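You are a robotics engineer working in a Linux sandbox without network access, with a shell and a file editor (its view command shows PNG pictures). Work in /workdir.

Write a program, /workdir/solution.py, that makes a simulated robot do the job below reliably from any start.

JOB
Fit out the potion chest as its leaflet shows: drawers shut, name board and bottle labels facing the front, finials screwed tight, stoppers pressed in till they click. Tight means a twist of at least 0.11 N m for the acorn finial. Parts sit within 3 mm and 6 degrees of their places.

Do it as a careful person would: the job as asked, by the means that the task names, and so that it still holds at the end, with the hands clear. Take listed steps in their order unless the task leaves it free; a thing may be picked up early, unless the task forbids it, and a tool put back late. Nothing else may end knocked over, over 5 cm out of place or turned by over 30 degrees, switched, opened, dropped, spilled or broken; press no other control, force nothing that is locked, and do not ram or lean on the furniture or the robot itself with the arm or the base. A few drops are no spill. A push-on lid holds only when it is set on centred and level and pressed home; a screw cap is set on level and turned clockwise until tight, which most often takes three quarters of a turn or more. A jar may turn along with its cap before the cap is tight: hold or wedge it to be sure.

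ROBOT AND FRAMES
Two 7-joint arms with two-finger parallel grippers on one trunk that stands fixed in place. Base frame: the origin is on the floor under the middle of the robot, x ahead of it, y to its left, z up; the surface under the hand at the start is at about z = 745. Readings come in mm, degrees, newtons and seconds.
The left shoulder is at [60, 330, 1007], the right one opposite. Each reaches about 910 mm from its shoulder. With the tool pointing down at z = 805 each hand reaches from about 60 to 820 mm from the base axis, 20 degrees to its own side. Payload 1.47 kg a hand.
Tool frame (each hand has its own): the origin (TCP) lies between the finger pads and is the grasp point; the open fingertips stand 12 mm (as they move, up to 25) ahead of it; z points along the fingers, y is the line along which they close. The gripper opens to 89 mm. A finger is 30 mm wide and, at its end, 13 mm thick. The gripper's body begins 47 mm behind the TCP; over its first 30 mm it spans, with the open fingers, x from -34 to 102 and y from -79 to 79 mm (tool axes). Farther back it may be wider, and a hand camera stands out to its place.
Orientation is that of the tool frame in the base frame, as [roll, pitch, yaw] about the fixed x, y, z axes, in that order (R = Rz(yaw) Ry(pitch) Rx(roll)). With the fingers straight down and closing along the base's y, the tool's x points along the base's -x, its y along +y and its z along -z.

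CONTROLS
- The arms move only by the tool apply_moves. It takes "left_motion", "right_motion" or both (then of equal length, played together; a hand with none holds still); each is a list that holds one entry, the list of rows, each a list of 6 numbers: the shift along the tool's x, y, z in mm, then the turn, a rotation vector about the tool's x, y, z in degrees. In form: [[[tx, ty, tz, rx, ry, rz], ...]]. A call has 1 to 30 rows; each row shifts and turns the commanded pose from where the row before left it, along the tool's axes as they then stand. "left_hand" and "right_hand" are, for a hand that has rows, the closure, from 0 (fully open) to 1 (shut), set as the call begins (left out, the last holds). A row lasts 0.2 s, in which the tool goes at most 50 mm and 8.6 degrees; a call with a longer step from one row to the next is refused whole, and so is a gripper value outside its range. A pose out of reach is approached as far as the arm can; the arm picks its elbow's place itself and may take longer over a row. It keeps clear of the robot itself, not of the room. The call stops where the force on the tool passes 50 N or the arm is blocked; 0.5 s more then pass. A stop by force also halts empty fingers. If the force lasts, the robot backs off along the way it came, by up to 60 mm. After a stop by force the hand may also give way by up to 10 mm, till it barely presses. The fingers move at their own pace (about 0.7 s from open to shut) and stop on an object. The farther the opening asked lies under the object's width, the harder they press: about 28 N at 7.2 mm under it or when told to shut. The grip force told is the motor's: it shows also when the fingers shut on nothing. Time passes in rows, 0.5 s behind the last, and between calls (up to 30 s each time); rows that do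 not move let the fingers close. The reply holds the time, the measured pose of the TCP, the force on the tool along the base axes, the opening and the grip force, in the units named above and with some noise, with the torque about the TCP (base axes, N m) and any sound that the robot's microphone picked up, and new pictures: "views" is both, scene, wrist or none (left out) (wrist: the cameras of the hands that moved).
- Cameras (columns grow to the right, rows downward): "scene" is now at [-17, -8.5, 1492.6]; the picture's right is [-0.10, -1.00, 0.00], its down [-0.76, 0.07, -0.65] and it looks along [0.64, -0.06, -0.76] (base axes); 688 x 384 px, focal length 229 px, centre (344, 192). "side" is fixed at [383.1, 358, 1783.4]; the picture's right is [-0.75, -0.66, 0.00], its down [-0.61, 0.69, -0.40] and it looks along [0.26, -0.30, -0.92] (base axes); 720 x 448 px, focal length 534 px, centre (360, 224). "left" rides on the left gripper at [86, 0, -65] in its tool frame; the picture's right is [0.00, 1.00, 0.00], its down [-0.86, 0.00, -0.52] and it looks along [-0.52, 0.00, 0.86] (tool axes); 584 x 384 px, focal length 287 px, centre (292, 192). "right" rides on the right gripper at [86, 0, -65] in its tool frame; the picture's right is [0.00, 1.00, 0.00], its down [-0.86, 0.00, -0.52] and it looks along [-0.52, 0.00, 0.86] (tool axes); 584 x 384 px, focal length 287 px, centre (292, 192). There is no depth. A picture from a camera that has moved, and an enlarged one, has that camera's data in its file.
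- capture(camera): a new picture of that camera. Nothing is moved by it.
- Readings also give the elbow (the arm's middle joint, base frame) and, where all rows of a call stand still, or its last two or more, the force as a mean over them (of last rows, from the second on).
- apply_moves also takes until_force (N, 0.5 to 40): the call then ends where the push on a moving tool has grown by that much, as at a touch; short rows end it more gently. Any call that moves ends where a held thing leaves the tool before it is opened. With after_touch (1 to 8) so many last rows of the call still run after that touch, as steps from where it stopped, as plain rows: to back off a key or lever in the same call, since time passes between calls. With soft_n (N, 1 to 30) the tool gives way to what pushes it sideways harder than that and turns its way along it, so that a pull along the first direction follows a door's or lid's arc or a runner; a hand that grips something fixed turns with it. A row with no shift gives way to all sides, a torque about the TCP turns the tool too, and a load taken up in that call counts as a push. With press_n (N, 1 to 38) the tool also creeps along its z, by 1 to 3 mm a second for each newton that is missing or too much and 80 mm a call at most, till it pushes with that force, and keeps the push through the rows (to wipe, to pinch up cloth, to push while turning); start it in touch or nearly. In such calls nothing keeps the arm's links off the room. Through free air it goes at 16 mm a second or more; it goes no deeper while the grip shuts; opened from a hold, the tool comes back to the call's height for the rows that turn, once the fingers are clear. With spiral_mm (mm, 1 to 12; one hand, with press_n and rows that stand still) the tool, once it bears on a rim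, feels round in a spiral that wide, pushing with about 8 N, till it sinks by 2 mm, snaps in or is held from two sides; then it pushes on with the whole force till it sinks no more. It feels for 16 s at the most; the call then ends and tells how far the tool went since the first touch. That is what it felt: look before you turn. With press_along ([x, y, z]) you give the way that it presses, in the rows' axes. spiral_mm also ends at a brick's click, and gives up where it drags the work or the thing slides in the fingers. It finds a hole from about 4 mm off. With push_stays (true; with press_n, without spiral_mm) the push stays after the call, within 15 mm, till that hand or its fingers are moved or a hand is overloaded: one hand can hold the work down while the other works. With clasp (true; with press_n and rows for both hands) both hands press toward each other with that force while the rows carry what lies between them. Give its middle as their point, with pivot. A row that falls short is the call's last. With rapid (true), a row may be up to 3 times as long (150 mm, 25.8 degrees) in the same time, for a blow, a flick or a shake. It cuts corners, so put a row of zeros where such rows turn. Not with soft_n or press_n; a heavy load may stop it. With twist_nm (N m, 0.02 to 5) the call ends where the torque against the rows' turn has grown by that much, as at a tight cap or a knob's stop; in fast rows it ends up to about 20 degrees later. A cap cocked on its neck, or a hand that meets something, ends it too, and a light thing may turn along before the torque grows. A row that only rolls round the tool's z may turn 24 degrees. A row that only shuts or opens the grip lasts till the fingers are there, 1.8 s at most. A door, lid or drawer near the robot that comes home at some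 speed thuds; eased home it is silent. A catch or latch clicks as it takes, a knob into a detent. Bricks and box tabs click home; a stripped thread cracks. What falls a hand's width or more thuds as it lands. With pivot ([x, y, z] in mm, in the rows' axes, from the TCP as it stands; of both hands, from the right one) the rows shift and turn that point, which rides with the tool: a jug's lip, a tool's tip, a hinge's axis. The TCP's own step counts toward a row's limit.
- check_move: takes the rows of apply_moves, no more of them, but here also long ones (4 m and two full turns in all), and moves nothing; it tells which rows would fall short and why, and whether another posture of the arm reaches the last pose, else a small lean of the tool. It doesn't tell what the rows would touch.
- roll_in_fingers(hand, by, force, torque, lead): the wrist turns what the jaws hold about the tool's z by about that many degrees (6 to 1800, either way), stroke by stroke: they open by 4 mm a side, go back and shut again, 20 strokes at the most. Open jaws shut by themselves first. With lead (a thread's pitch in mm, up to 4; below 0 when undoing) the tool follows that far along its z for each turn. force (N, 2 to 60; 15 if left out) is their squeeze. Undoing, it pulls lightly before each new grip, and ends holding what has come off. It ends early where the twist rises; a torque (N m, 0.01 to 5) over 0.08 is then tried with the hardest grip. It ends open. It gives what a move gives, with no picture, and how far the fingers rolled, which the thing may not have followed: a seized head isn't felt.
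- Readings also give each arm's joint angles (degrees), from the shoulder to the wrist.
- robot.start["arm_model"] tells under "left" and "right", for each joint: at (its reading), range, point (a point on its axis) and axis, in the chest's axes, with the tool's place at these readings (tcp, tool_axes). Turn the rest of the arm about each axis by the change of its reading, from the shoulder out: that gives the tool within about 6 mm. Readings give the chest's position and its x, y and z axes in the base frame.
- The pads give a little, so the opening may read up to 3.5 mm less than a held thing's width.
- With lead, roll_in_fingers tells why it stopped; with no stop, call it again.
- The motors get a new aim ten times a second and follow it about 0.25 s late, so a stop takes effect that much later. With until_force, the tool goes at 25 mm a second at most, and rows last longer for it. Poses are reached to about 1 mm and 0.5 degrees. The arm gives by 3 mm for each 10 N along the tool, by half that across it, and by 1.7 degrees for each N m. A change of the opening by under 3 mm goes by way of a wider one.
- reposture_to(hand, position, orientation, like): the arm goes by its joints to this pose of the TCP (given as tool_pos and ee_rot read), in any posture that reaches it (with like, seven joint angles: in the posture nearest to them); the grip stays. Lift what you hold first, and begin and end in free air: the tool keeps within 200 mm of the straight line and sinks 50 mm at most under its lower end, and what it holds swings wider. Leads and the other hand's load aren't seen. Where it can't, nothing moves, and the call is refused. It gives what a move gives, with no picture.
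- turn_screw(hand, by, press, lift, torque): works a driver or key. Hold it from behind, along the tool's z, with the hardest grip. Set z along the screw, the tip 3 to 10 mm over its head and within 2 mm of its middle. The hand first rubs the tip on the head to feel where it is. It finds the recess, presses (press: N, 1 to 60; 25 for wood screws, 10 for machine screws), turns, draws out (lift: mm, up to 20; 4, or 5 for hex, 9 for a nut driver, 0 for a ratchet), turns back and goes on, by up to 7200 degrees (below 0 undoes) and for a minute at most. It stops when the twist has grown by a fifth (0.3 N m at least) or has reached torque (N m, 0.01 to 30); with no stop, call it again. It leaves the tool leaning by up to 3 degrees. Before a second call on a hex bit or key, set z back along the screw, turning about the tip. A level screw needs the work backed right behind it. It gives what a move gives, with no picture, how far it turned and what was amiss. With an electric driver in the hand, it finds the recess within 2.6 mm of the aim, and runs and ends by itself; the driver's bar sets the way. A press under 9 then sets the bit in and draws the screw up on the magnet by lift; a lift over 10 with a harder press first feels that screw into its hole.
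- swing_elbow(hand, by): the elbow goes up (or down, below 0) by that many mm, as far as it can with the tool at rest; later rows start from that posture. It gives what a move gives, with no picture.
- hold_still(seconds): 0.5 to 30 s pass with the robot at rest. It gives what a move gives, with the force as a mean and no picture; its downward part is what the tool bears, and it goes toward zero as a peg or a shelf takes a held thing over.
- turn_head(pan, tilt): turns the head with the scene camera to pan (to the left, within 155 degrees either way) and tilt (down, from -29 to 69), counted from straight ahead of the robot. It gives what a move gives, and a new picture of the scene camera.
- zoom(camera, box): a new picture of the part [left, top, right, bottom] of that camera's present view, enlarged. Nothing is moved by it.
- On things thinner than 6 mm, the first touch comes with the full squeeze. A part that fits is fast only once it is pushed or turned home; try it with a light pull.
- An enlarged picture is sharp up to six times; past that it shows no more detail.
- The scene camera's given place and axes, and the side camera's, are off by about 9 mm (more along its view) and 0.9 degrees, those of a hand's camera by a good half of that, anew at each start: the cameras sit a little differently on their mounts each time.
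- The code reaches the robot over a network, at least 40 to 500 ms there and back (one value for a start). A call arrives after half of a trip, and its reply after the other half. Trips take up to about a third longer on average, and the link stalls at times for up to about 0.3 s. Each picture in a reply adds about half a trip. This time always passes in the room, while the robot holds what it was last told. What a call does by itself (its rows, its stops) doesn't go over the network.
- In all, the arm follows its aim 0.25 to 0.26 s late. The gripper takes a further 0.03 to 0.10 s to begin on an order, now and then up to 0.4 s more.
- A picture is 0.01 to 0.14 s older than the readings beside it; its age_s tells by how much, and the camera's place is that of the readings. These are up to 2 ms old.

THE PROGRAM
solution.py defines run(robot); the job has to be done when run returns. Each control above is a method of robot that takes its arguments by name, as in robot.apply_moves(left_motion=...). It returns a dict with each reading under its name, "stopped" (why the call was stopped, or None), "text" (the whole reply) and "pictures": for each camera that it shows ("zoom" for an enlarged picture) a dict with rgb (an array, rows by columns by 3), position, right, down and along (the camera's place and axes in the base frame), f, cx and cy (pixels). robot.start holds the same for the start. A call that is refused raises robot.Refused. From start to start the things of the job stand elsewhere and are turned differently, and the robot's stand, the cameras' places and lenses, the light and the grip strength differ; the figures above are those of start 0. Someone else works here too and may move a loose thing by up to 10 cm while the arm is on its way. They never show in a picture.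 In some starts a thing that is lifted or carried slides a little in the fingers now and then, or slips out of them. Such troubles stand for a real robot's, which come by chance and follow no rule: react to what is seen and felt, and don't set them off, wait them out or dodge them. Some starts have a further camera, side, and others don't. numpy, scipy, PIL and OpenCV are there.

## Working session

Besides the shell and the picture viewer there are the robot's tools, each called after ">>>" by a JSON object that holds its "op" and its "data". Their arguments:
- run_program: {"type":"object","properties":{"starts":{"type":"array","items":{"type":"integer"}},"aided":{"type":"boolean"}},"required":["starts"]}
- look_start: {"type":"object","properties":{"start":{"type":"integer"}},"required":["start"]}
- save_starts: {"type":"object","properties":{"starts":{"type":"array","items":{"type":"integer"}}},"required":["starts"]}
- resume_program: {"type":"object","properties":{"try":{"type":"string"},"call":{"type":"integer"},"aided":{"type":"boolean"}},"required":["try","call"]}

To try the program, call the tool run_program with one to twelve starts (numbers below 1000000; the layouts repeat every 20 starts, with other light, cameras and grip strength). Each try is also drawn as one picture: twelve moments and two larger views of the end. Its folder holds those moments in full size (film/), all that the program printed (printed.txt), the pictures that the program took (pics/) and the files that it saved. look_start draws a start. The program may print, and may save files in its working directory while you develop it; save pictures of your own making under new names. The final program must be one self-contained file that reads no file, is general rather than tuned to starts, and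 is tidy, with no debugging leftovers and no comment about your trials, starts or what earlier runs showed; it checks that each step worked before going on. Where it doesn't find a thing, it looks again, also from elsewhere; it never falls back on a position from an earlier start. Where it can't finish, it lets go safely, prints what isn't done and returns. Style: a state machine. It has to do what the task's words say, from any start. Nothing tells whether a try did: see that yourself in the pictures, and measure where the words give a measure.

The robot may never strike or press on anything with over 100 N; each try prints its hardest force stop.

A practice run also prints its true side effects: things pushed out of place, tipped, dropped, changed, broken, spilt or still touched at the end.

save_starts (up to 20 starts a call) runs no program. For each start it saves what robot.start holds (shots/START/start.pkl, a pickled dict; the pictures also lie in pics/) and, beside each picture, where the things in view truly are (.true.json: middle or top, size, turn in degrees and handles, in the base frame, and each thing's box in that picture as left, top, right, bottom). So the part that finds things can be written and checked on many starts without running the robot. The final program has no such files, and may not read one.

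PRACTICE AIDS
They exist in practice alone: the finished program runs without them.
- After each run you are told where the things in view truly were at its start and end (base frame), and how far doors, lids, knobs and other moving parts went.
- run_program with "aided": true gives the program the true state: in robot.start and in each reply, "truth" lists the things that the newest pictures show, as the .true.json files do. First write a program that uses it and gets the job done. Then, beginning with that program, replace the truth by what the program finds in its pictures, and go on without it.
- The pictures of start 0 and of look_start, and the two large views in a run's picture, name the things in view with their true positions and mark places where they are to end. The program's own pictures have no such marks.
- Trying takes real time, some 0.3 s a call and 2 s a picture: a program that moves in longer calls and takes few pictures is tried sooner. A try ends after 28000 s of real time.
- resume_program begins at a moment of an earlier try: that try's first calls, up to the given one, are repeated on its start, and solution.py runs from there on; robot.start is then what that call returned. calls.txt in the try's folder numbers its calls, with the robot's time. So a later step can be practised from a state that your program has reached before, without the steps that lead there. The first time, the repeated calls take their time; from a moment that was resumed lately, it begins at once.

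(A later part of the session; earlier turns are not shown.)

```bash
cd /workdir && cat src/g_scene.py src/h_paths.py src/i_plans.py
```

```text
# --------------------------------------------------------------------- scene

TABLE_GUESS = 745.0
LIKELY, SURE = 0.7, 1.1


def gap(frame, boxes, points, most=40.0):
    """The least distance from boxes, given in a frame, to any of the points."""
    local = frame[:3, :3].T @ (points - frame[:3, 3]).T
    low, high = boxes[:, ::2, None], boxes[:, 1::2, None]
    near = local[:, ((local > low.min(0) - most) & (local < high.max(0) + most)).all(0)]
    return np.sqrt((np.maximum(np.maximum(low - near, near - high), 0) ** 2).sum(1).min(initial=most ** 2))


def lowest(frame, boxes):
    """The height of the lowest corner of boxes that are given in a frame."""
    heights = boxes.reshape(-1, 3, 2) * frame[2, :3, None]
    return frame[2, 3] + heights.min(2).sum(1).min()


def bounds(shape):
    return np.c_[shape.low, shape.high].reshape(1, 6)


class Scene:
    """What is known about the project board and the things on it."""

    def __init__(self):
        self.board = Body(board_shape(), pose((0, 0, TABLE_GUESS + BOARD_THICKNESS)))
        self.rack, self.stand, self.leaflet = fixture_shapes()
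        self.chest, self.parts = chest_part(), kit_parts()

    @property
    def level(self):
        return self.board.where[2, 3]

    def things(self, *but):
        """The loose things whose places are known."""
        return [part for part in [self.chest] + self.parts if part.seen and part not in but]

    def missing(self):
        return [part for part in [self.chest] + self.parts if not part.seen]

    def fittings(self):
        """The parts that the chest bears."""
        return [part for part in self.parts if part.in_chest is not None]

    def around(self, part):
        """The bodies that may hide a part."""
        riders = self.fittings() if not self.chest.seen else []
        return self.things(part, *riders) + [Body(shape, self.board.where) for shape in (self.rack, self.stand)]

    def obstacles(self, *but):
        clouds = [apply(self.board.where, shape.cloud) for shape in (self.rack, self.stand, self.leaflet)]
        return np.vstack(clouds + [apply(part.where, part.shape.cloud) for part in self.things(*but)])

    def on_board(self, point, margin=0.0):
        return (np.abs(apply(inverse(self.board.where), point)[:2]) < BOARD_HALF + margin).all()

    def resting(self, part, where):
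        """The pose lowered or raised till the part lies on the board, or a stopper in its rack."""
        racked = part.kind is Kind.STOPPER and gap(self.board.where, bounds(self.rack), where[None, :3, 3]) < 8
        return raised(where, self.level + RACK_FLOOR * racked - apply(where, part.shape.corners)[:, 2].min())

    def place(self, part, where):
        """Notes where a thing is; what the chest bears goes along with the chest."""
        part.where, part.seen = where, True
        if part.in_chest is not None:
            part.in_chest = inverse(self.chest.where) @ where
        if part is self.chest:
            for fitting in self.fittings():
                fitting.where = where @ fitting.in_chest

    def set_level(self, level):
        rise = level - self.level
        for body in [self.board] + self.things():
            body.where = raised(body.where, rise)

    def find_board(self, views):
        """Fits the project board, with its front towards the robot, to the views."""
        shape, best = self.board.shape, (0.3, 0, None)
        for view in views:
            for _, point in patches(shape, view, self.level, ()):
                guess = pose(point)
                for reach in (200, 100, 50):
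                    poses = [upright(guess[:3, 3], yaw) for yaw in range(-150, -29, 4)]
                    result = judge(shape, poses, views, (), reach)
                    guess = result[2]
                best = max(best, result, key=lambda entry: entry[0])
        if best[2] is None:
            return False
        board = Body(shape, raised(best[2], self.level - best[2][2, 3]))
        for reach in (40, 15):
            share = refine([board], views, reach=reach)[0]
        self.board = board if share > 0.1 else self.board
        return share > 0.1

    def fit(self, part, where, views, reach, slack=RESTING, axes=np.eye(4), turns=True):
        """From a rough pose of a part: how well the pose that is fitted to the views agrees with them, and that pose."""
        body, others = Body(part.shape, where), self.around(part)
        views = [view for view in views if view.takes_in(part.shape, where)]
        if not views:
            return 0.0, where
        refine([body], views, others, slack, axes, reach, passes=3)
        angles = range(0, 360, part.period) if turns else [0]
        agreement, _, body.where = judge(part.shape, [spun(body.where, angle) for angle in angles], views, others, 0)
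        return agreement + refine([body], views, others, slack, axes, reach=2.5, passes=3)[0], body.where

    def find(self, part, views):
        """Seeks a part, anywhere on or beside the board, in the views; gives the best score and its pose."""
        others, shape = self.around(part), part.shape
        leads = [(abs(np.log(size / 1.2)) - np.log(view.scale(point)), point, view) for view in views
                 for size, point in patches(shape, view, self.level + shape.middle[2], others) if self.on_board(point, 60)]
        yaws = [0] if part.round else range(0, 360 if part.kind is Kind.NAME_BOARD else part.period, 12)
        best, tried = (0.0, None), []
        for _, point, view in sorted(leads, key=lambda lead: lead[0]):
            if best[0] > SURE or len(tried) == 8:
                break
            if sum(length(point - earlier) < 0.7 * shape.radius for earlier in tried) > 1:
                continue
            tried.append(point)
            for reach in (0.8, 0.2):
                poses = [self.resting(part, upright(point, yaw) @ pose(-shape.middle)) for yaw in yaws]
                agreement, _, where = judge(shape, poses, [view], others, reach * shape.radius)
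                point = apply(where, shape.middle)
            if agreement > 0.15 and all(length(point - other.middle) > 15 for other in self.things(part)):
                best = max(best, self.fit(part, where, views, 2 + shape.radius / 8), key=lambda entry: entry[0])
        return best

    def in_sight(self, part, view):
        """How well a part's colours agree with a view where it is believed to be, and the share of it in sight."""
        return judge(part.shape, [part.where], [view], self.around(part), 6)[:2]

    def bare(self, point, radius, view):
        """Whether a view shows nothing unknown on the board round a point."""
        ring = point + loft(oval(1, 1), *((share * radius, 0) for share in (0.1, 0.4, 0.7, 1)))
        pixels = view.project(ring)
        in_sight = view.shows(pixels) & np.isinf(view.hidden_behind(view.rays(pixels), self.things()))
        chances = colour_table()[view.cells_at(pixels[in_sight])][:, [COLOUR_INDEX[name] for name in ("board", "wood", "cream")]]
        return (chances.sum(1) < 0.3).sum() < 5

    def update(self, part, views, reach=5.0):
        """Corrects the pose of a thing that lies on the board, or seeks it anew; gives whether it is in the views."""
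        best = self.fit(part, self.resting(part, part.where), views, reach) if part.seen else (0.0, None)
        if best[0] < SURE:
            part.seen = False
            best = max(best, self.find(part, views), key=lambda entry: entry[0])
        if best[0] > LIKELY:
            self.place(part, self.resting(part, best[1]))
        return part.seen

    def calibrate(self, eye, views):
        """Finds how a camera sits on its hand from views of the things from all sides."""
        for reach in (18, 6, 2):
            things = [part for part in self.things() if part.kind is not Kind.STOPPER]
            refine(things, views, reach=reach, eye=eye, passes=5 if reach > 10 else 3)
            if reach == 6:
                for board_reach in (20, 6):
                    refine([self.board], views, self.things(), reach=board_reach)
                for part in [self.chest] + self.parts:
                    if not part.seen or max(self.in_sight(part, view)[1] for view in views) > 0.8:
                        self.update(part, views)


# --------------------------------------------------------------------- paths

def clearance(scene, tool, opening, points, load=None, hold=None):
    """The room that the gripper, and what it holds, has to the points and to the board."""
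    pieces = [(tool, gripper_boxes(opening))] + ([(tool @ hold, bounds(load.shape))] if load else [])
    return min(min(gap(frame, boxes, points), lowest(frame, boxes) - scene.level) for frame, boxes in pieces)


def lifted(hand, tool, height):
    """The pose raised to a height and drawn in towards the shoulder as far as the arm needs, with its posture."""
    tool = raised(tool, max(height - tool[2, 3], 0))
    inwards = unit((hand.shoulder - tool[:3, 3]) * (1, 1, 0))
    for distance in range(0, 120, 15):
        drawn = nudged(tool, distance * inwards)
        joints = hand.posture(drawn)
        if joints is not None:
            return drawn, joints
    return None


def travel(scene, hand, goal):
    """Takes the hand to a pose in free air, by the lowest way on which it clears everything."""
    final = hand.posture(goal)
    if final is None:
        raise Trouble(f"the {hand.side} hand cannot reach its place")
    points = scene.obstacles(hand.load)

    def room(tool):
        return clearance(scene, tool, hand.opening, points, hand.load, hand.hold)

    def clear(first, last, margin):
        """Whether a leg keeps the margin, or above a tight end as much room as that end has."""
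        count = int(np.abs((last - first) * (6, 6, 4, 4, 3, 3, 1)).max() / 8) + 2
        tools = (hand.chain(joints)[0] for joints in np.linspace(first, last, count)[1:-1])
        return all(room(tool) >= min(margin, *(least - 3 + 0.1 * length(tool[:2, 3] - place) for least, place in ends))
                   for tool in tools)

    def stairs(tool, height):
        heights = np.linspace(tool[2, 3], height, max(int((height - tool[2, 3] + 95) / 100), 0) + 1)
        return [lifted(hand, tool, step) for step in heights[1:]]

    ends = [(room(tool), tool[:2, 3]) for tool in (hand.chain(hand.joints)[0], goal)]
    for margin, height in product((15, 5), np.arange(min(hand.tool[2, 3], goal[2, 3]), scene.level + 420, 20)):
        stops = stairs(hand.tool, height) + stairs(goal, height)[::-1] + [(goal, final)]
        if any(stop is None for stop in stops):
            continue
        postures = [hand.joints] + [joints for _, joints in stops]
        if all(clear(first, last, margin) for first, last in zip(postures, postures[1:])):
            for tool, joints in stops:
                if abs(joints[0] - hand.joints[0]) > 55:
                    halfway = (joints + hand.joints) / 2
                    hand.reposture(hand.chain(halfway)[0], halfway)
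                hand.reposture(tool, joints)
            return
    raise Trouble(f"there is no clear way for the {hand.side} hand")


def parking(hand):
    """Where an idle hand waits, beside its own shoulder."""
    return pointing_down(hand.shoulder + (270, -160 * hand.sign, 90), 100 * hand.sign)


def vantage(scene, hand, point, wrist, lean, distance):
    """A pose, clear of everything, from which the hand's camera looks at a point; wrist is its last joint's angle."""
    points = scene.obstacles(hand.load)
    turn = pointing_down((0, 0, 0), hand.bearing(point) - hand.sign * wrist, lean)
    for farther in range(0, 200, 25):
        tool = pose(point - apply(turn @ hand.camera, (0, 0, distance + farther))) @ turn
        if hand.posture(tool) is not None and clearance(scene, tool, hand.opening, points) > 35:
            return tool
    return None


# --------------------------------------------------------------------- plans

HOVER = 70.0
DRAG_COST = 2.0
SPARE_OPENING = 8.0


@dataclass
class Plan:
    """Which hand takes a thing and by which grasp, and where it brings it."""
    hand: Hand
    grasp: Grasp
    start: np.ndarray
    seat: np.ndarray = None         # in the chest's axes
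    spot: np.ndarray = None         # instead of the seat, a pose on the board


def effort(scene, hand, stops, opening, points):
    """What it costs a hand to go straight from each tool pose to the next; infinite where it cannot."""
    wrists = []
    for tool in stops:
        joints = hand.posture(tool)
        if joints is None:
            return np.inf
        wrists.append(joints[6])
    passed = [tool for first, last in zip(stops, stops[1:]) for tool in between(first, last, 15, 5)]
    room = min(clearance(scene, tool, opening, points) for tool in stops[:1] + passed)
    if room < 1 or np.ptp(wrists) > 60:
        return np.inf
    return max(12 - room, 0) / 8 + (np.abs(wrists).max() / 200) ** 4 + max(hand.stretch(stops[0]) - 560, 0) / 150


def taking(scene, hand, grasp, where, points):
    """The effort of taking a thing from a pose, or of setting it down there."""
    tool = where @ grasp.tool
    return effort(scene, hand, [raised(tool, HOVER), tool], grasp.width + SPARE_OPENING, points)


def seating(scene, hand, grasp, part, seat, points):
    """The effort of bringing a part to its seat."""
    stops = [stop @ grasp.tool for stop in part.stops(scene.chest.where @ seat)]
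    return effort(scene, hand, stops, grasp.width + SPARE_OPENING, points)


def easiest(poses, cost):
    """The lowest cost among the poses, and its pose."""
    return min(((cost(where), where) for where in poses), key=lambda entry: entry[0])


def ways_to_take(scene, hands, part, points):
    """Each way to take a thing, the easiest first: its cost, the hand, the grasp and the thing's pose."""
    ways = [(rank / 20 + taking(scene, hand, grasp, start, points), hand, grasp, start)
            for hand, (rank, grasp), start in product(hands, enumerate(part.grasps), part.spins(part.where))]
    return sorted((way for way in ways if way[0] < np.inf), key=lambda way: way[0])


def free_spots(scene, near, room, *but):
    """Points on the board with this much room all round, the nearest first."""
    points = scene.obstacles(*but)[::3, :2]
    grid = apply(scene.board.where, [(u, v, 0) for u, v in product(range(-260, 261, 20), range(-120, 121, 20))])
    return [spot for spot in sorted(grid, key=lambda spot: length(spot[:2] - near[:2]))
            if np.linalg.norm(points - spot[:2], axis=1).min() > room]


def plan_part(scene, hands, part):
    """The easiest way to bring a part to its seat, or else to a spot from which it can be brought there."""
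    points = scene.obstacles(part)
    holder = next((hand for hand in hands if hand.load is part), None)
    if holder:
        starters = [(0.0, holder, Grasp(inverse(holder.hold), holder.held_width), part.where)]
    else:
        starters = ways_to_take(scene, hands, part, points)

    @lru_cache(maxsize=None)
    def seat_by(hand, grasp):
        return easiest(part.spins(part.seat), lambda seat: seating(scene, hand, grasp, part, seat, points))

    direct = [(first + second, Plan(hand, grasp, where, seat=seat)) for first, hand, grasp, where in starters
              for second, seat in [seat_by(hand, grasp)] if second < np.inf]
    if direct:
        return min(direct, key=lambda entry: entry[0])[1]

    finishers = [(hand, grasp) for grasp in part.grasps for hand in hands if seat_by(hand, grasp)[0] < np.inf][:4]
    for point in free_spots(scene, scene.chest.middle, length(part.shape.high[:2]) + 30, part):
        spots = [upright(point, yaw) for yaw in range(0, 360, 30)]
        for spot, (_, hand, grasp, where) in product(spots, starters[:12]):
            if hand.at_ease(raised(spot @ grasp.tool, HOVER)) and any(
                    other.at_ease(raised(spin @ next_grasp.tool, HOVER))
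                    and taking(scene, other, next_grasp, spin, points) < 2
                    for other, next_grasp in finishers for spin in part.spins(spot)
            ) and taking(scene, hand, grasp, spot, points) < 2:
                return Plan(hand, grasp, where, spot=spot)
    return None


def handovers(part, hands, where, ways):
    """The cost of a part changing hands with the chest at a pose; infinite where its seat is out of reach."""
    seats = [where @ seat for seat in part.spins(part.seat)[::3]]

    def brings(hand, grasp):
        return any(all(hand.at_ease(stop @ grasp.tool) for stop in part.stops(seat)) for seat in seats)

    if any(brings(hand, grasp) for hand, grasp in {(hand, grasp) for _, hand, grasp, _ in ways}):
        return 0.0
    if any(brings(hand, grasp) for grasp, hand in product(part.grasps, hands)):
        return 4.0 if part.kind in (Kind.NAME_BOARD, Kind.STOPPER) else 1.0
    return np.inf


def chest_cost(hands, where, takers):
    """The cost of fitting out the chest at a pose; once the drawers are in, it may be dragged again."""
    costs = {part: handovers(part, hands, where, ways) for part, ways in takers.items()}
    drawers = [cost for part, cost in costs.items() if part.kind is Kind.DRAWER]
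    others = sum(cost for part, cost in costs.items() if part.kind is not Kind.DRAWER)
    return sum(drawers) + min(others, DRAG_COST) if drawers else others


def chest_has_room(scene, where, points):
    """Whether the chest at a pose stands free, with room before it to bring in the drawers."""
    drawers = [part for part in scene.parts if part.kind is Kind.DRAWER and not part.done]
    return gap(where, bounds(scene.chest.shape), points) > 8 and all(
        gap(part.out(where @ part.seat, part.entry + 6), bounds(part.shape), points) > 3 for part in drawers)


def leaves_room(scene, where, takers):
    """Whether the chest, fitted out at a pose, lets the hands get at the parts that lie about."""
    points = apply(where, np.vstack([scene.chest.shape.cloud] + [apply(part.seat, part.shape.corners) for part in scene.parts]))
    return all(any(taking(scene, hand, grasp, start, points) < cost + 0.8 for cost, hand, grasp, start in ways)
               for ways in takers.values() if ways)


def drag_path(scene, goal):
    return [scene.chest.where] + between(scene.chest.where, goal, 6, 3)


def plan_drag(scene, hands, goal, points):
    """The hand and grasp that drag the chest farthest towards a pose, or None where its way is not clear."""
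    path, outline = drag_path(scene, goal)[::-1][::3][::-1], bounds(scene.chest.shape)
    least = min(8, gap(scene.chest.where, outline, points) - 1)
    if any(gap(where, outline, points) < least for where in path):
        return None
    fitted = np.vstack([points] + [apply(part.where, part.shape.cloud) for part in scene.fittings()])
    options = []
    for cost, hand, grasp, _ in ways_to_take(scene, hands, scene.chest, fitted):
        reached, wrist = 0, None
        for where in path:
            joints = hand.posture(where @ grasp.tool)
            if joints is None or abs(joints[6] - (wrist or joints[6])) > 40 or taking(scene, hand, grasp, where, points) > 3:
                break
            reached, wrist = reached + 1, joints[6]
        if reached > 0.3 * len(path):
            options.append((cost - reached, Plan(hand, grasp, scene.chest.where, spot=path[reached - 1])))
    return min(options, key=lambda entry: entry[0])[1] if options else None


def plan_chest(scene, hands, must=False):
    """A plan to drag the chest to where it is easier to fit out, or None where it had better stay."""
    chest, riders = scene.chest, scene.fittings()
    points = scene.obstacles(chest, *riders)
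    loose = [part for part in scene.parts if part.seen and part not in riders]
    takers = {part: ways_to_take(scene, hands, part, scene.obstacles(chest, *riders, *loose[:index + 1]))
              for index, part in enumerate(loose)}
    fit_to_stay = not must and chest_has_room(scene, chest.where, points) and leaves_room(scene, chest.where, takers)
    staying = chest_cost(hands, chest.where, takers) if fit_to_stay else np.inf
    if staying <= DRAG_COST:
        return None
    options = []
    for u, v, yaw in product(range(-100, 221, 20), range(-50, 111, 20), (0, 15, -15, 30, -30)):
        where = scene.board.where @ upright((u, v, 0), yaw)
        if chest_has_room(scene, where, points):
            shift, turn = difference(chest.where, where)
            toil = DRAG_COST + length(shift) / 300 + length(turn) / 200 + abs(yaw) / 100
            options.append((toil + chest_cost(hands, where, takers), where))
    plans = (plan_drag(scene, hands, where, points) for cost, where in sorted(options, key=lambda entry: entry[0])
             if cost < staying and leaves_room(scene, where, takers))
    return next((plan for plan in plans if plan), None)


def plan_rest(scene, hand):
    """A plan to stand what a hand holds on the nearest free spot."""
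    part, grasp = hand.load, Grasp(inverse(hand.hold), hand.held_width)
    points = scene.obstacles(part)
    for point in free_spots(scene, part.middle, length(part.shape.high[:2]) + 20, part):
        cost, spot = easiest([upright(point, yaw) for yaw in range(0, 360, 30)],
                             lambda spot: taking(scene, hand, grasp, spot, points))
        if cost < 2:
            return Plan(hand, grasp, part.where, spot=spot)
    raise Trouble(f"there is no room to set the {part.name} down")
```

```bash
cd /workdir && cat src/j_job.py src/z_run.py
```

```text
# ----------------------------------------------------------------------- job

# For the first pictures: the tool's places, for the left hand, in the base frame.
OVERVIEWS = ((320, 180, 1140), (430, 230, 1140), (240, 160, 1180))
# For a camera's calibration: the last joint's angle, the lean and the distance of each picture.
TOUR = ((-150, 25, 230), (-150, -10, 320), (-75, 0, 210), (0, 0, 260), (75, 20, 230), (150, 0, 210))
# For a search: points in the project board's axes.
SEARCH_POINTS = ((0, 0), (-170, 0), (170, 0), (-170, 110), (170, 110), (-200, -100), (200, -100))
# Where a part that meets a rim is tried next, across its way.
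PROBES = [np.zeros(2), *oval(1.3, 1.3, 6), *oval(2.6, 2.6, 8)]

IN_HAND = (2, 0.7, 0.03, 0.1, 0.3, 0.3)
IN_SEAT = (2, 2, 2, 1, 1, 5)
TOUCH = 3.0
FINIAL_TORQUE, FINIAL_PITCH = 0.15, 1.25
MOST_TRIES, MOST_TROUBLES = 8, 40


class State(Enum):
    SURVEY = auto()
    CALIBRATE = auto()
    SEARCH = auto()
    CHOOSE = auto()
    APPROACH = auto()
    GRASP = auto()
    DRAG = auto()
    LIFT = auto()
    SET_DOWN = auto()
    ALIGN = auto()
    INSERT = auto()
    SHUT = auto()
    SCREW = auto()
    PRESS = auto()
    CHECK = auto()
    INSPECT = auto()
    RECOVER = auto()
    FINISH = auto()
    END = auto()


class Job:
    """The state machine: each state is the method of its name, which gives the next state."""

    def __init__(self, robot):
        self.robot, self.scene = robot, Scene()
        self.hands = [Hand(robot, side) for side in ("left", "right")]
        self.hand, self.part, self.plan = self.hands[0], None, None
        self.calibrated, self.troubles = [], 0

    def run(self, state=State.SURVEY):
        while state is not State.END:
            try:
                state = getattr(self, state.name.lower())()
            except (Trouble, self.robot.Refused) as trouble:
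                print(f"{state.name.lower()}: {trouble}")
                self.troubles += 1
                if state is State.FINISH:
                    return
                state = State.RECOVER if self.troubles < MOST_TROUBLES else State.FINISH

    # Helpers

    def use(self, hand):
        """Makes a hand the working one, with the other out of its way."""
        other = self.hands[hand is self.hands[0]]
        if length(other.tool[:3, 3] - parking(other)[:3, 3]) > 20:
            self.hand = other
            travel(self.scene, other, parking(other))
        self.hand = hand

    def look_at(self, point, angles, distance=260):
        """A view of a point by the working hand, from the first of the wrist's angles that allows it, or None."""
        for wrist, lean in product(angles, (0, 20)):
            tool = vantage(self.scene, self.hand, point, wrist, lean, distance)
            if tool is not None:
                travel(self.scene, self.hand, tool)
                return self.hand.look()
        return None

    def touch_board(self):
        """The project board's height, felt with the fingertips at a bare spot."""
        scene, hand = self.scene, self.hand
        hand.shut()
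        for spot in free_spots(scene, hand.shoulder + (400, 200 * hand.sign, 0), 60):
            tool = pointing_down(spot + (fingertip_reach(0) + 20) * UP, hand.bearing(spot) + 90 * hand.sign)
            if effort(scene, hand, [raised(tool, HOVER), tool], 0, scene.obstacles()) < 0.5:
                travel(scene, hand, raised(tool, HOVER))
                if not scene.bare(spot, 35, hand.look()):
                    continue
                felt = hand.move(tool, step=5, until_force=TOUCH) and not hand.shift(-45 * UP, step=2, until_force=TOUCH)
                hand.shift(-0.7 * felt * UP)
                level = hand.tool[2, 3] - fingertip_reach(0)
                hand.move(raised(tool, HOVER))
                if felt:
                    hand.open(FULL_OPENING)
                    return level
        raise Trouble("the project board was not felt")

    def sight_chest(self, view, reach=6.0):
        """Corrects the chest's pose from a view."""
        scene, chest = self.scene, self.scene.chest
        score, where = scene.fit(chest, chest.where, [view], reach, turns=False)
        if score < LIKELY:
            chest.seen = False
            raise Trouble("the chest is not where it was")
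        scene.place(chest, scene.resting(chest, where))

    def sight_load(self, view):
        """Corrects, from a view, how the working hand holds its part."""
        hand, part = self.hand, self.part
        slack = np.add(IN_HAND, (0, 0, 0, 0, 0, 5 * (part.kind is Kind.BOTTLE)))
        score, where = self.scene.fit(part, part.where, [view], 4, slack, hand.tool, turns=False)
        if score < LIKELY:
            raise Trouble(f"the {part.name} does not sit in the fingers as it did")
        part.where, hand.hold = where, inverse(hand.tool) @ where

    def sight_others(self, view):
        """Notes which of the things on the board have left their places."""
        scene = self.scene
        for other in scene.things(self.part, *scene.fittings()):
            agreement, share = scene.in_sight(other, view)
            if share > 0.7 and agreement < 0:
                scene.update(other, [view])

    def seat(self):
        """The pose that the part in hand is to take."""
        seat, host = self.scene.chest.where @ self.plan.seat, self.part.host
        if host:
            seat[:2, 3] = apply(host.where, BOTTLE_HEIGHT * UP)[:2]
        return seat

    def tool_for(self, where):
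        """The tool's pose that puts the part in hand at a pose."""
        return where @ inverse(self.hand.hold)

    def outside(self):
        """How far out from its seat, along its way, the part is."""
        return (inverse(self.seat()) @ self.part.where)[:3, 3] @ self.part.way

    def let_go(self, rise):
        hand = self.hand
        hand.open(hand.opening + SPARE_OPENING + 2)
        hand.shift(rise * UP)

    def misfit(self, part, view):
        """By a view: how far, and by what angle, a part is off its seat in the chest."""
        scene = self.scene
        score, where = scene.fit(part, part.where, [view], 4, IN_SEAT, scene.chest.where, turns=False)
        if score < LIKELY:
            return np.inf, np.inf
        scene.place(part, where)
        shift, turn = difference(part.seat, part.in_chest)
        off = apply(part.in_chest, part.shape.middle) - apply(part.seat, part.shape.middle)
        return (length(shift), tilt_of(part.in_chest)) if part.round else (length(off), length(turn))

    # States

    def survey(self):
        """Finds the project board and the things on it, roughly, and feels its height."""
        scene = self.scene
        for x, y, z in OVERVIEWS:
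            views = []
            for hand in self.hands:
                tool = pointing_down((x, -y * hand.sign, z), 180)
                hand.reposture(tool, hand.posture(tool))
                views.append(hand.look())
            if scene.find_board(views):
                for view, part in product(views[::-1], [scene.chest] + scene.parts):
                    if not part.seen:
                        scene.update(part, [view])
            if scene.chest.seen and len(scene.missing()) < 6:
                break
        else:
            print("the chest and its parts were not found")
            return State.FINISH
        levels = []
        for hand in self.hands:
            self.use(hand)
            levels.append(self.touch_board())
        scene.set_level(np.mean(levels))
        return State.CALIBRATE

    def calibrate(self):
        """Learns how the next hand's camera sits on its mount."""
        scene = self.scene
        self.use(next(hand for hand in self.hands[::-1] if hand not in self.calibrated))
        point = apply(scene.board.where, (70 * self.hand.sign - 60, 0, 25))
        tools = [vantage(scene, self.hand, point, *stand) for stand in TOUR]
        views = []
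        for tool in tools:
            if tool is not None:
                travel(scene, self.hand, tool)
                views.append(self.hand.look())
        scene.calibrate(self.hand.eye, views)
        self.calibrated.append(self.hand)
        return State.CHOOSE if len(self.calibrated) == 2 else State.CALIBRATE

    def search(self):
        """Looks for the things whose places are not known, from one side after the other."""
        scene = self.scene
        last = [part.middle for part in scene.missing() if part.where is not None][:1]
        points = last + [apply(scene.board.where, (u, v, 25)) for u, v in SEARCH_POINTS]
        for angles, point in product(((-140, 140, -90), (0, 70, -70)), points):
            if not self.hand.load:
                self.use(min(self.hands, key=lambda hand: length(hand.shoulder - point) - 100 * (hand is self.hand)))
                self.hand.open(FULL_OPENING)
            view = self.look_at(point, angles, 300)
            for part in scene.missing() if view else []:
                scene.update(part, [view])
            if not scene.missing():
                return State.CHOOSE
        print("not found:", ", ".join(part.name for part in scene.missing()))
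        return State.FINISH

    def choose(self):
        """Picks the leaflet's next part, or the chest where that has to be moved first, and plans for it."""
        scene = self.scene
        waiting = [part for part in scene.parts if not part.done]
        if scene.missing():
            return State.SEARCH
        if not waiting:
            return State.INSPECT
        if self.hand.load:
            self.plan = plan_part(scene, [self.hand], self.part) or plan_rest(scene, self.hand)
            return State.SET_DOWN if self.plan.seat is None else State.ALIGN
        step = [part for part in waiting if part.kind is waiting[0].kind]
        drag = plan_chest(scene, self.hands) if step[0].kind in (Kind.DRAWER, Kind.NAME_BOARD) else None
        plans = ((part, plan_part(scene, self.hands, part)) for part in step)
        self.part, self.plan = (scene.chest, drag) if drag else next((entry for entry in plans if entry[1]), (None, None))
        if not self.plan:
            self.part, self.plan = scene.chest, plan_chest(scene, self.hands, must=True)
        self.part.tries += 1
        if not self.plan or self.part.tries > MOST_TRIES:
            print(f"there is no way to fit the {step[0].name}")
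            return State.FINISH
        self.part.where = self.plan.start
        return State.APPROACH

    def approach(self):
        """Brings the open hand over the thing, and makes sure that it is still there."""
        scene, part, grasp = self.scene, self.part, self.plan.grasp
        self.use(self.plan.hand)
        hand, expected = self.hand, part.where
        room = clearance(scene, part.where @ grasp.tool, grasp.width + SPARE_OPENING, scene.obstacles(part))
        hand.open(grasp.width + np.clip(2 * room, SPARE_OPENING, 24))
        travel(scene, hand, raised(part.where @ grasp.tool, HOVER))
        view = hand.look()
        if part.in_chest is not None:
            self.sight_chest(view)
            return State.GRASP
        if not scene.update(part, [view]):
            raise Trouble(f"the {part.name} is not where it was")
        self.sight_others(view)
        if part.round:
            part.where = upright(part.where[:3, 3], yaw_of(expected))
        shift, turn = difference(expected, part.where)
        in_reach = taking(scene, hand, grasp, part.where, scene.obstacles(part)) < np.inf
        return State.GRASP if in_reach and length(shift) < 12 and length(turn) < 12 and not scene.missing() else State.CHOOSE

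    def grasp(self):
        """Lowers the fingers round the thing, centres them and shuts them."""
        scene, hand, part, grasp = self.scene, self.hand, self.part, self.plan.grasp
        hand.move(raised(part.where @ grasp.tool, HOVER))
        if not hand.move(part.where @ grasp.tool, step=5, until_force=TOUCH):
            raise Trouble(f"the fingers met something on their way down to the {part.name}")
        score, where = scene.fit(part, part.where, [hand.look()], 4, turns=False)
        if score < LIKELY:
            part.seen = False
            raise Trouble(f"the {part.name} is not between the fingers")
        scene.place(part, where)
        hand.settle(where @ grasp.tool, 0.5)
        hand.shut()
        if abs(hand.opening - grasp.width) > 4:
            part.seen = False
            raise Trouble(f"the fingers did not shut on the {part.name} as they should")
        part.in_chest = None
        hand.take(part)
        return State.DRAG if part is scene.chest else State.LIFT

    def drag(self):
        """Slides the chest over the board."""
        scene, hand = self.scene, self.hand
        arrived = hand.follow([self.tool_for(where) for where in drag_path(scene, self.plan.spot)], until_force=15)
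        scene.place(scene.chest, scene.resting(scene.chest, upright(scene.chest.where[:3, 3], yaw_of(scene.chest.where))))
        self.let_go(HOVER)
        self.sight_chest(hand.look(), 12)
        if not arrived:
            raise Trouble("the chest caught on something")
        return State.CHOOSE

    def lift(self):
        """Lifts the part clear, and sees how it is held."""
        if not self.hand.shift(HOVER * UP, step=5, until_force=12):
            raise Trouble(f"the {self.part.name} is stuck")
        self.sight_load(self.hand.look())
        return State.SET_DOWN if self.plan.seat is None else State.ALIGN

    def set_down(self):
        """Stands the part on the board, to be taken again another way."""
        scene, hand, part, spot = self.scene, self.hand, self.part, self.plan.spot
        travel(scene, hand, self.tool_for(raised(spot, HOVER)))
        view = hand.look()
        self.sight_load(view)
        self.sight_others(view)
        if not hand.move(self.tool_for(raised(spot, 5)), step=5, until_force=TOUCH):
            raise Trouble(f"the {part.name} met something on its way down")
        hand.settle(self.tool_for(raised(spot, 3)), 0.8)
        hand.shift(-8 * UP, step=1, until_force=TOUCH)
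        scene.place(part, scene.resting(part, upright(part.where[:3, 3], yaw_of(part.where))))
        self.let_go(HOVER)
        return State.CHOOSE

    def align(self):
        """Carries the part to the chest and lines it up with its seat, measuring both in the same pictures."""
        scene, hand, part = self.scene, self.hand, self.part
        travel(scene, hand, self.tool_for(part.stops(self.seat())[0]))
        for stop in (0, 1):
            view = hand.look()
            self.sight_load(view)
            if stop == 0 or part.kind is not Kind.DRAWER:
                self.sight_chest(view, 3 if stop else 8)
            if part.host and max(self.misfit(part.host, view)) == np.inf:
                raise Trouble(f"the {part.host.name} is not in its socket")
            if stop == 0:
                hand.move(self.tool_for(part.stops(self.seat())[0]))
                if not hand.move(self.tool_for(part.stops(self.seat())[1]), step=5, until_force=TOUCH):
                    raise Trouble(f"the {part.name} met something on its way to the chest")
        return State.INSERT

    def insert(self):
        """Pushes the part in along its way; where it meets a rim, tries again a little to the side."""
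        scene, hand, part, seat = self.scene, self.hand, self.part, self.seat()
        across = np.array([(1, 0, 0), np.cross(part.way, (1, 0, 0))])
        for probe in PROBES:
            line = seat @ pose(probe @ across)
            hand.settle(self.tool_for(part.out(line, part.entry + 2.5)))
            goal = part.out(line, part.short - (0 if part.kind is Kind.DRAWER else 3))
            hand.move(self.tool_for(goal), step=1.5, until_force=TOUCH + 1)
            if self.outside() < part.entry - 2.5:
                break
            hand.move(self.tool_for(part.out(line, part.entry + 2.5)))
        else:
            raise Trouble(f"the {part.name} does not go in")
        for _ in range(4):
            if self.outside() < part.short + 1.2:
                break
            hand.move(self.tool_for(part.out(part.where, part.short - 2 - self.outside())), step=1.5, until_force=TOUCH + 1)
        if self.outside() > part.short + 3.5:
            raise Trouble(f"the {part.name} sticks on its way in")
        part.in_chest = inverse(scene.chest.where) @ part.where
        if part.kind is Kind.FINIAL:
            return State.SCREW
        if part.kind is Kind.STOPPER:
            return State.PRESS
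        self.let_go(HOVER)
        return State.SHUT if part.kind is Kind.DRAWER else State.CHECK

    def shut(self):
        """Pushes the drawer home by its knob, with the shut fingers."""
        scene, hand, part = self.scene, self.hand, self.part
        seat, points = scene.chest.where @ part.seat, scene.obstacles(part)
        knob = (0, -DRAWER_HALF[1] - KNOB_LENGTH - 15, KNOB_HEIGHT)
        pushes = pinches(knob, 0, 7, [-90]) + pinches(knob, 0, 7, [90], [-15])
        start, home = part.out(seat, part.short + 12), part.out(seat, -6)
        cost, push = easiest([push.tool for push in pushes], lambda tool: effort(
            scene, hand, [raised(start, HOVER) @ tool, start @ tool, seat @ tool], 0, points))
        if cost == np.inf:
            raise Trouble(f"there is no room to shut the {part.name}")
        hand.shut()
        travel(scene, hand, raised(start, HOVER) @ push)
        if not hand.move(start @ push, step=5, until_force=TOUCH):
            raise Trouble(f"the fingers met something before the {part.name}")
        hand.move(part.out(seat, 6) @ push, step=4, until_force=TOUCH + 1)
        hand.move(home @ push, step=1, until_force=TOUCH + 1)
        scene.place(part, seat)
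        hand.follow(between(hand.aim, part.out(seat, 12) @ push, 10, 4))
        hand.shift(HOVER * UP, opening=FULL_OPENING)
        return State.CHECK

    def screw(self):
        """Rolls the finial down its stud till it is tight."""
        scene, hand, part = self.scene, self.hand, self.part
        for _ in range(6):
            hand.roll(720, force=15, torque=FINIAL_TORQUE, lead=FINIAL_PITCH)
            if hand.stopped:
                break
        tight = "torque asked" in hand.stopped
        scene.place(part, scene.chest.where @ self.plan.seat)
        hand.shift(50 * UP)
        if not tight:
            raise Trouble(f"the {part.name} does not tighten")
        return State.CHECK

    def press(self):
        """Presses the stopper till it clicks."""
        self.hand.shift(-6 * UP, step=1, until_force=10)
        self.scene.place(self.part, self.part.where)
        self.let_go(45)
        return State.CHECK

    def check(self):
        """Looks whether the part sits in its place."""
        part, view = self.part, self.hand.look()
        self.sight_chest(view)
        off, angle = self.misfit(part, view)
        if off > 2.2 or angle > 5:
            raise Trouble(f"the {part.name} is not in its place")
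        part.done = True
        return State.CHOOSE

    def inspect(self):
        """Looks the whole chest over."""
        return State.FINISH

    def recover(self):
        """Backs away from what went wrong."""
        return State.FINISH

    def finish(self):
        """Takes the hands clear and tells what is not done."""
        waiting = [part.name for part in self.scene.parts if not part.done]
        print("not done: " + ", ".join(waiting) if waiting else "the chest is fitted out")
        return State.END


def run(robot):
    Job(robot).run()
```

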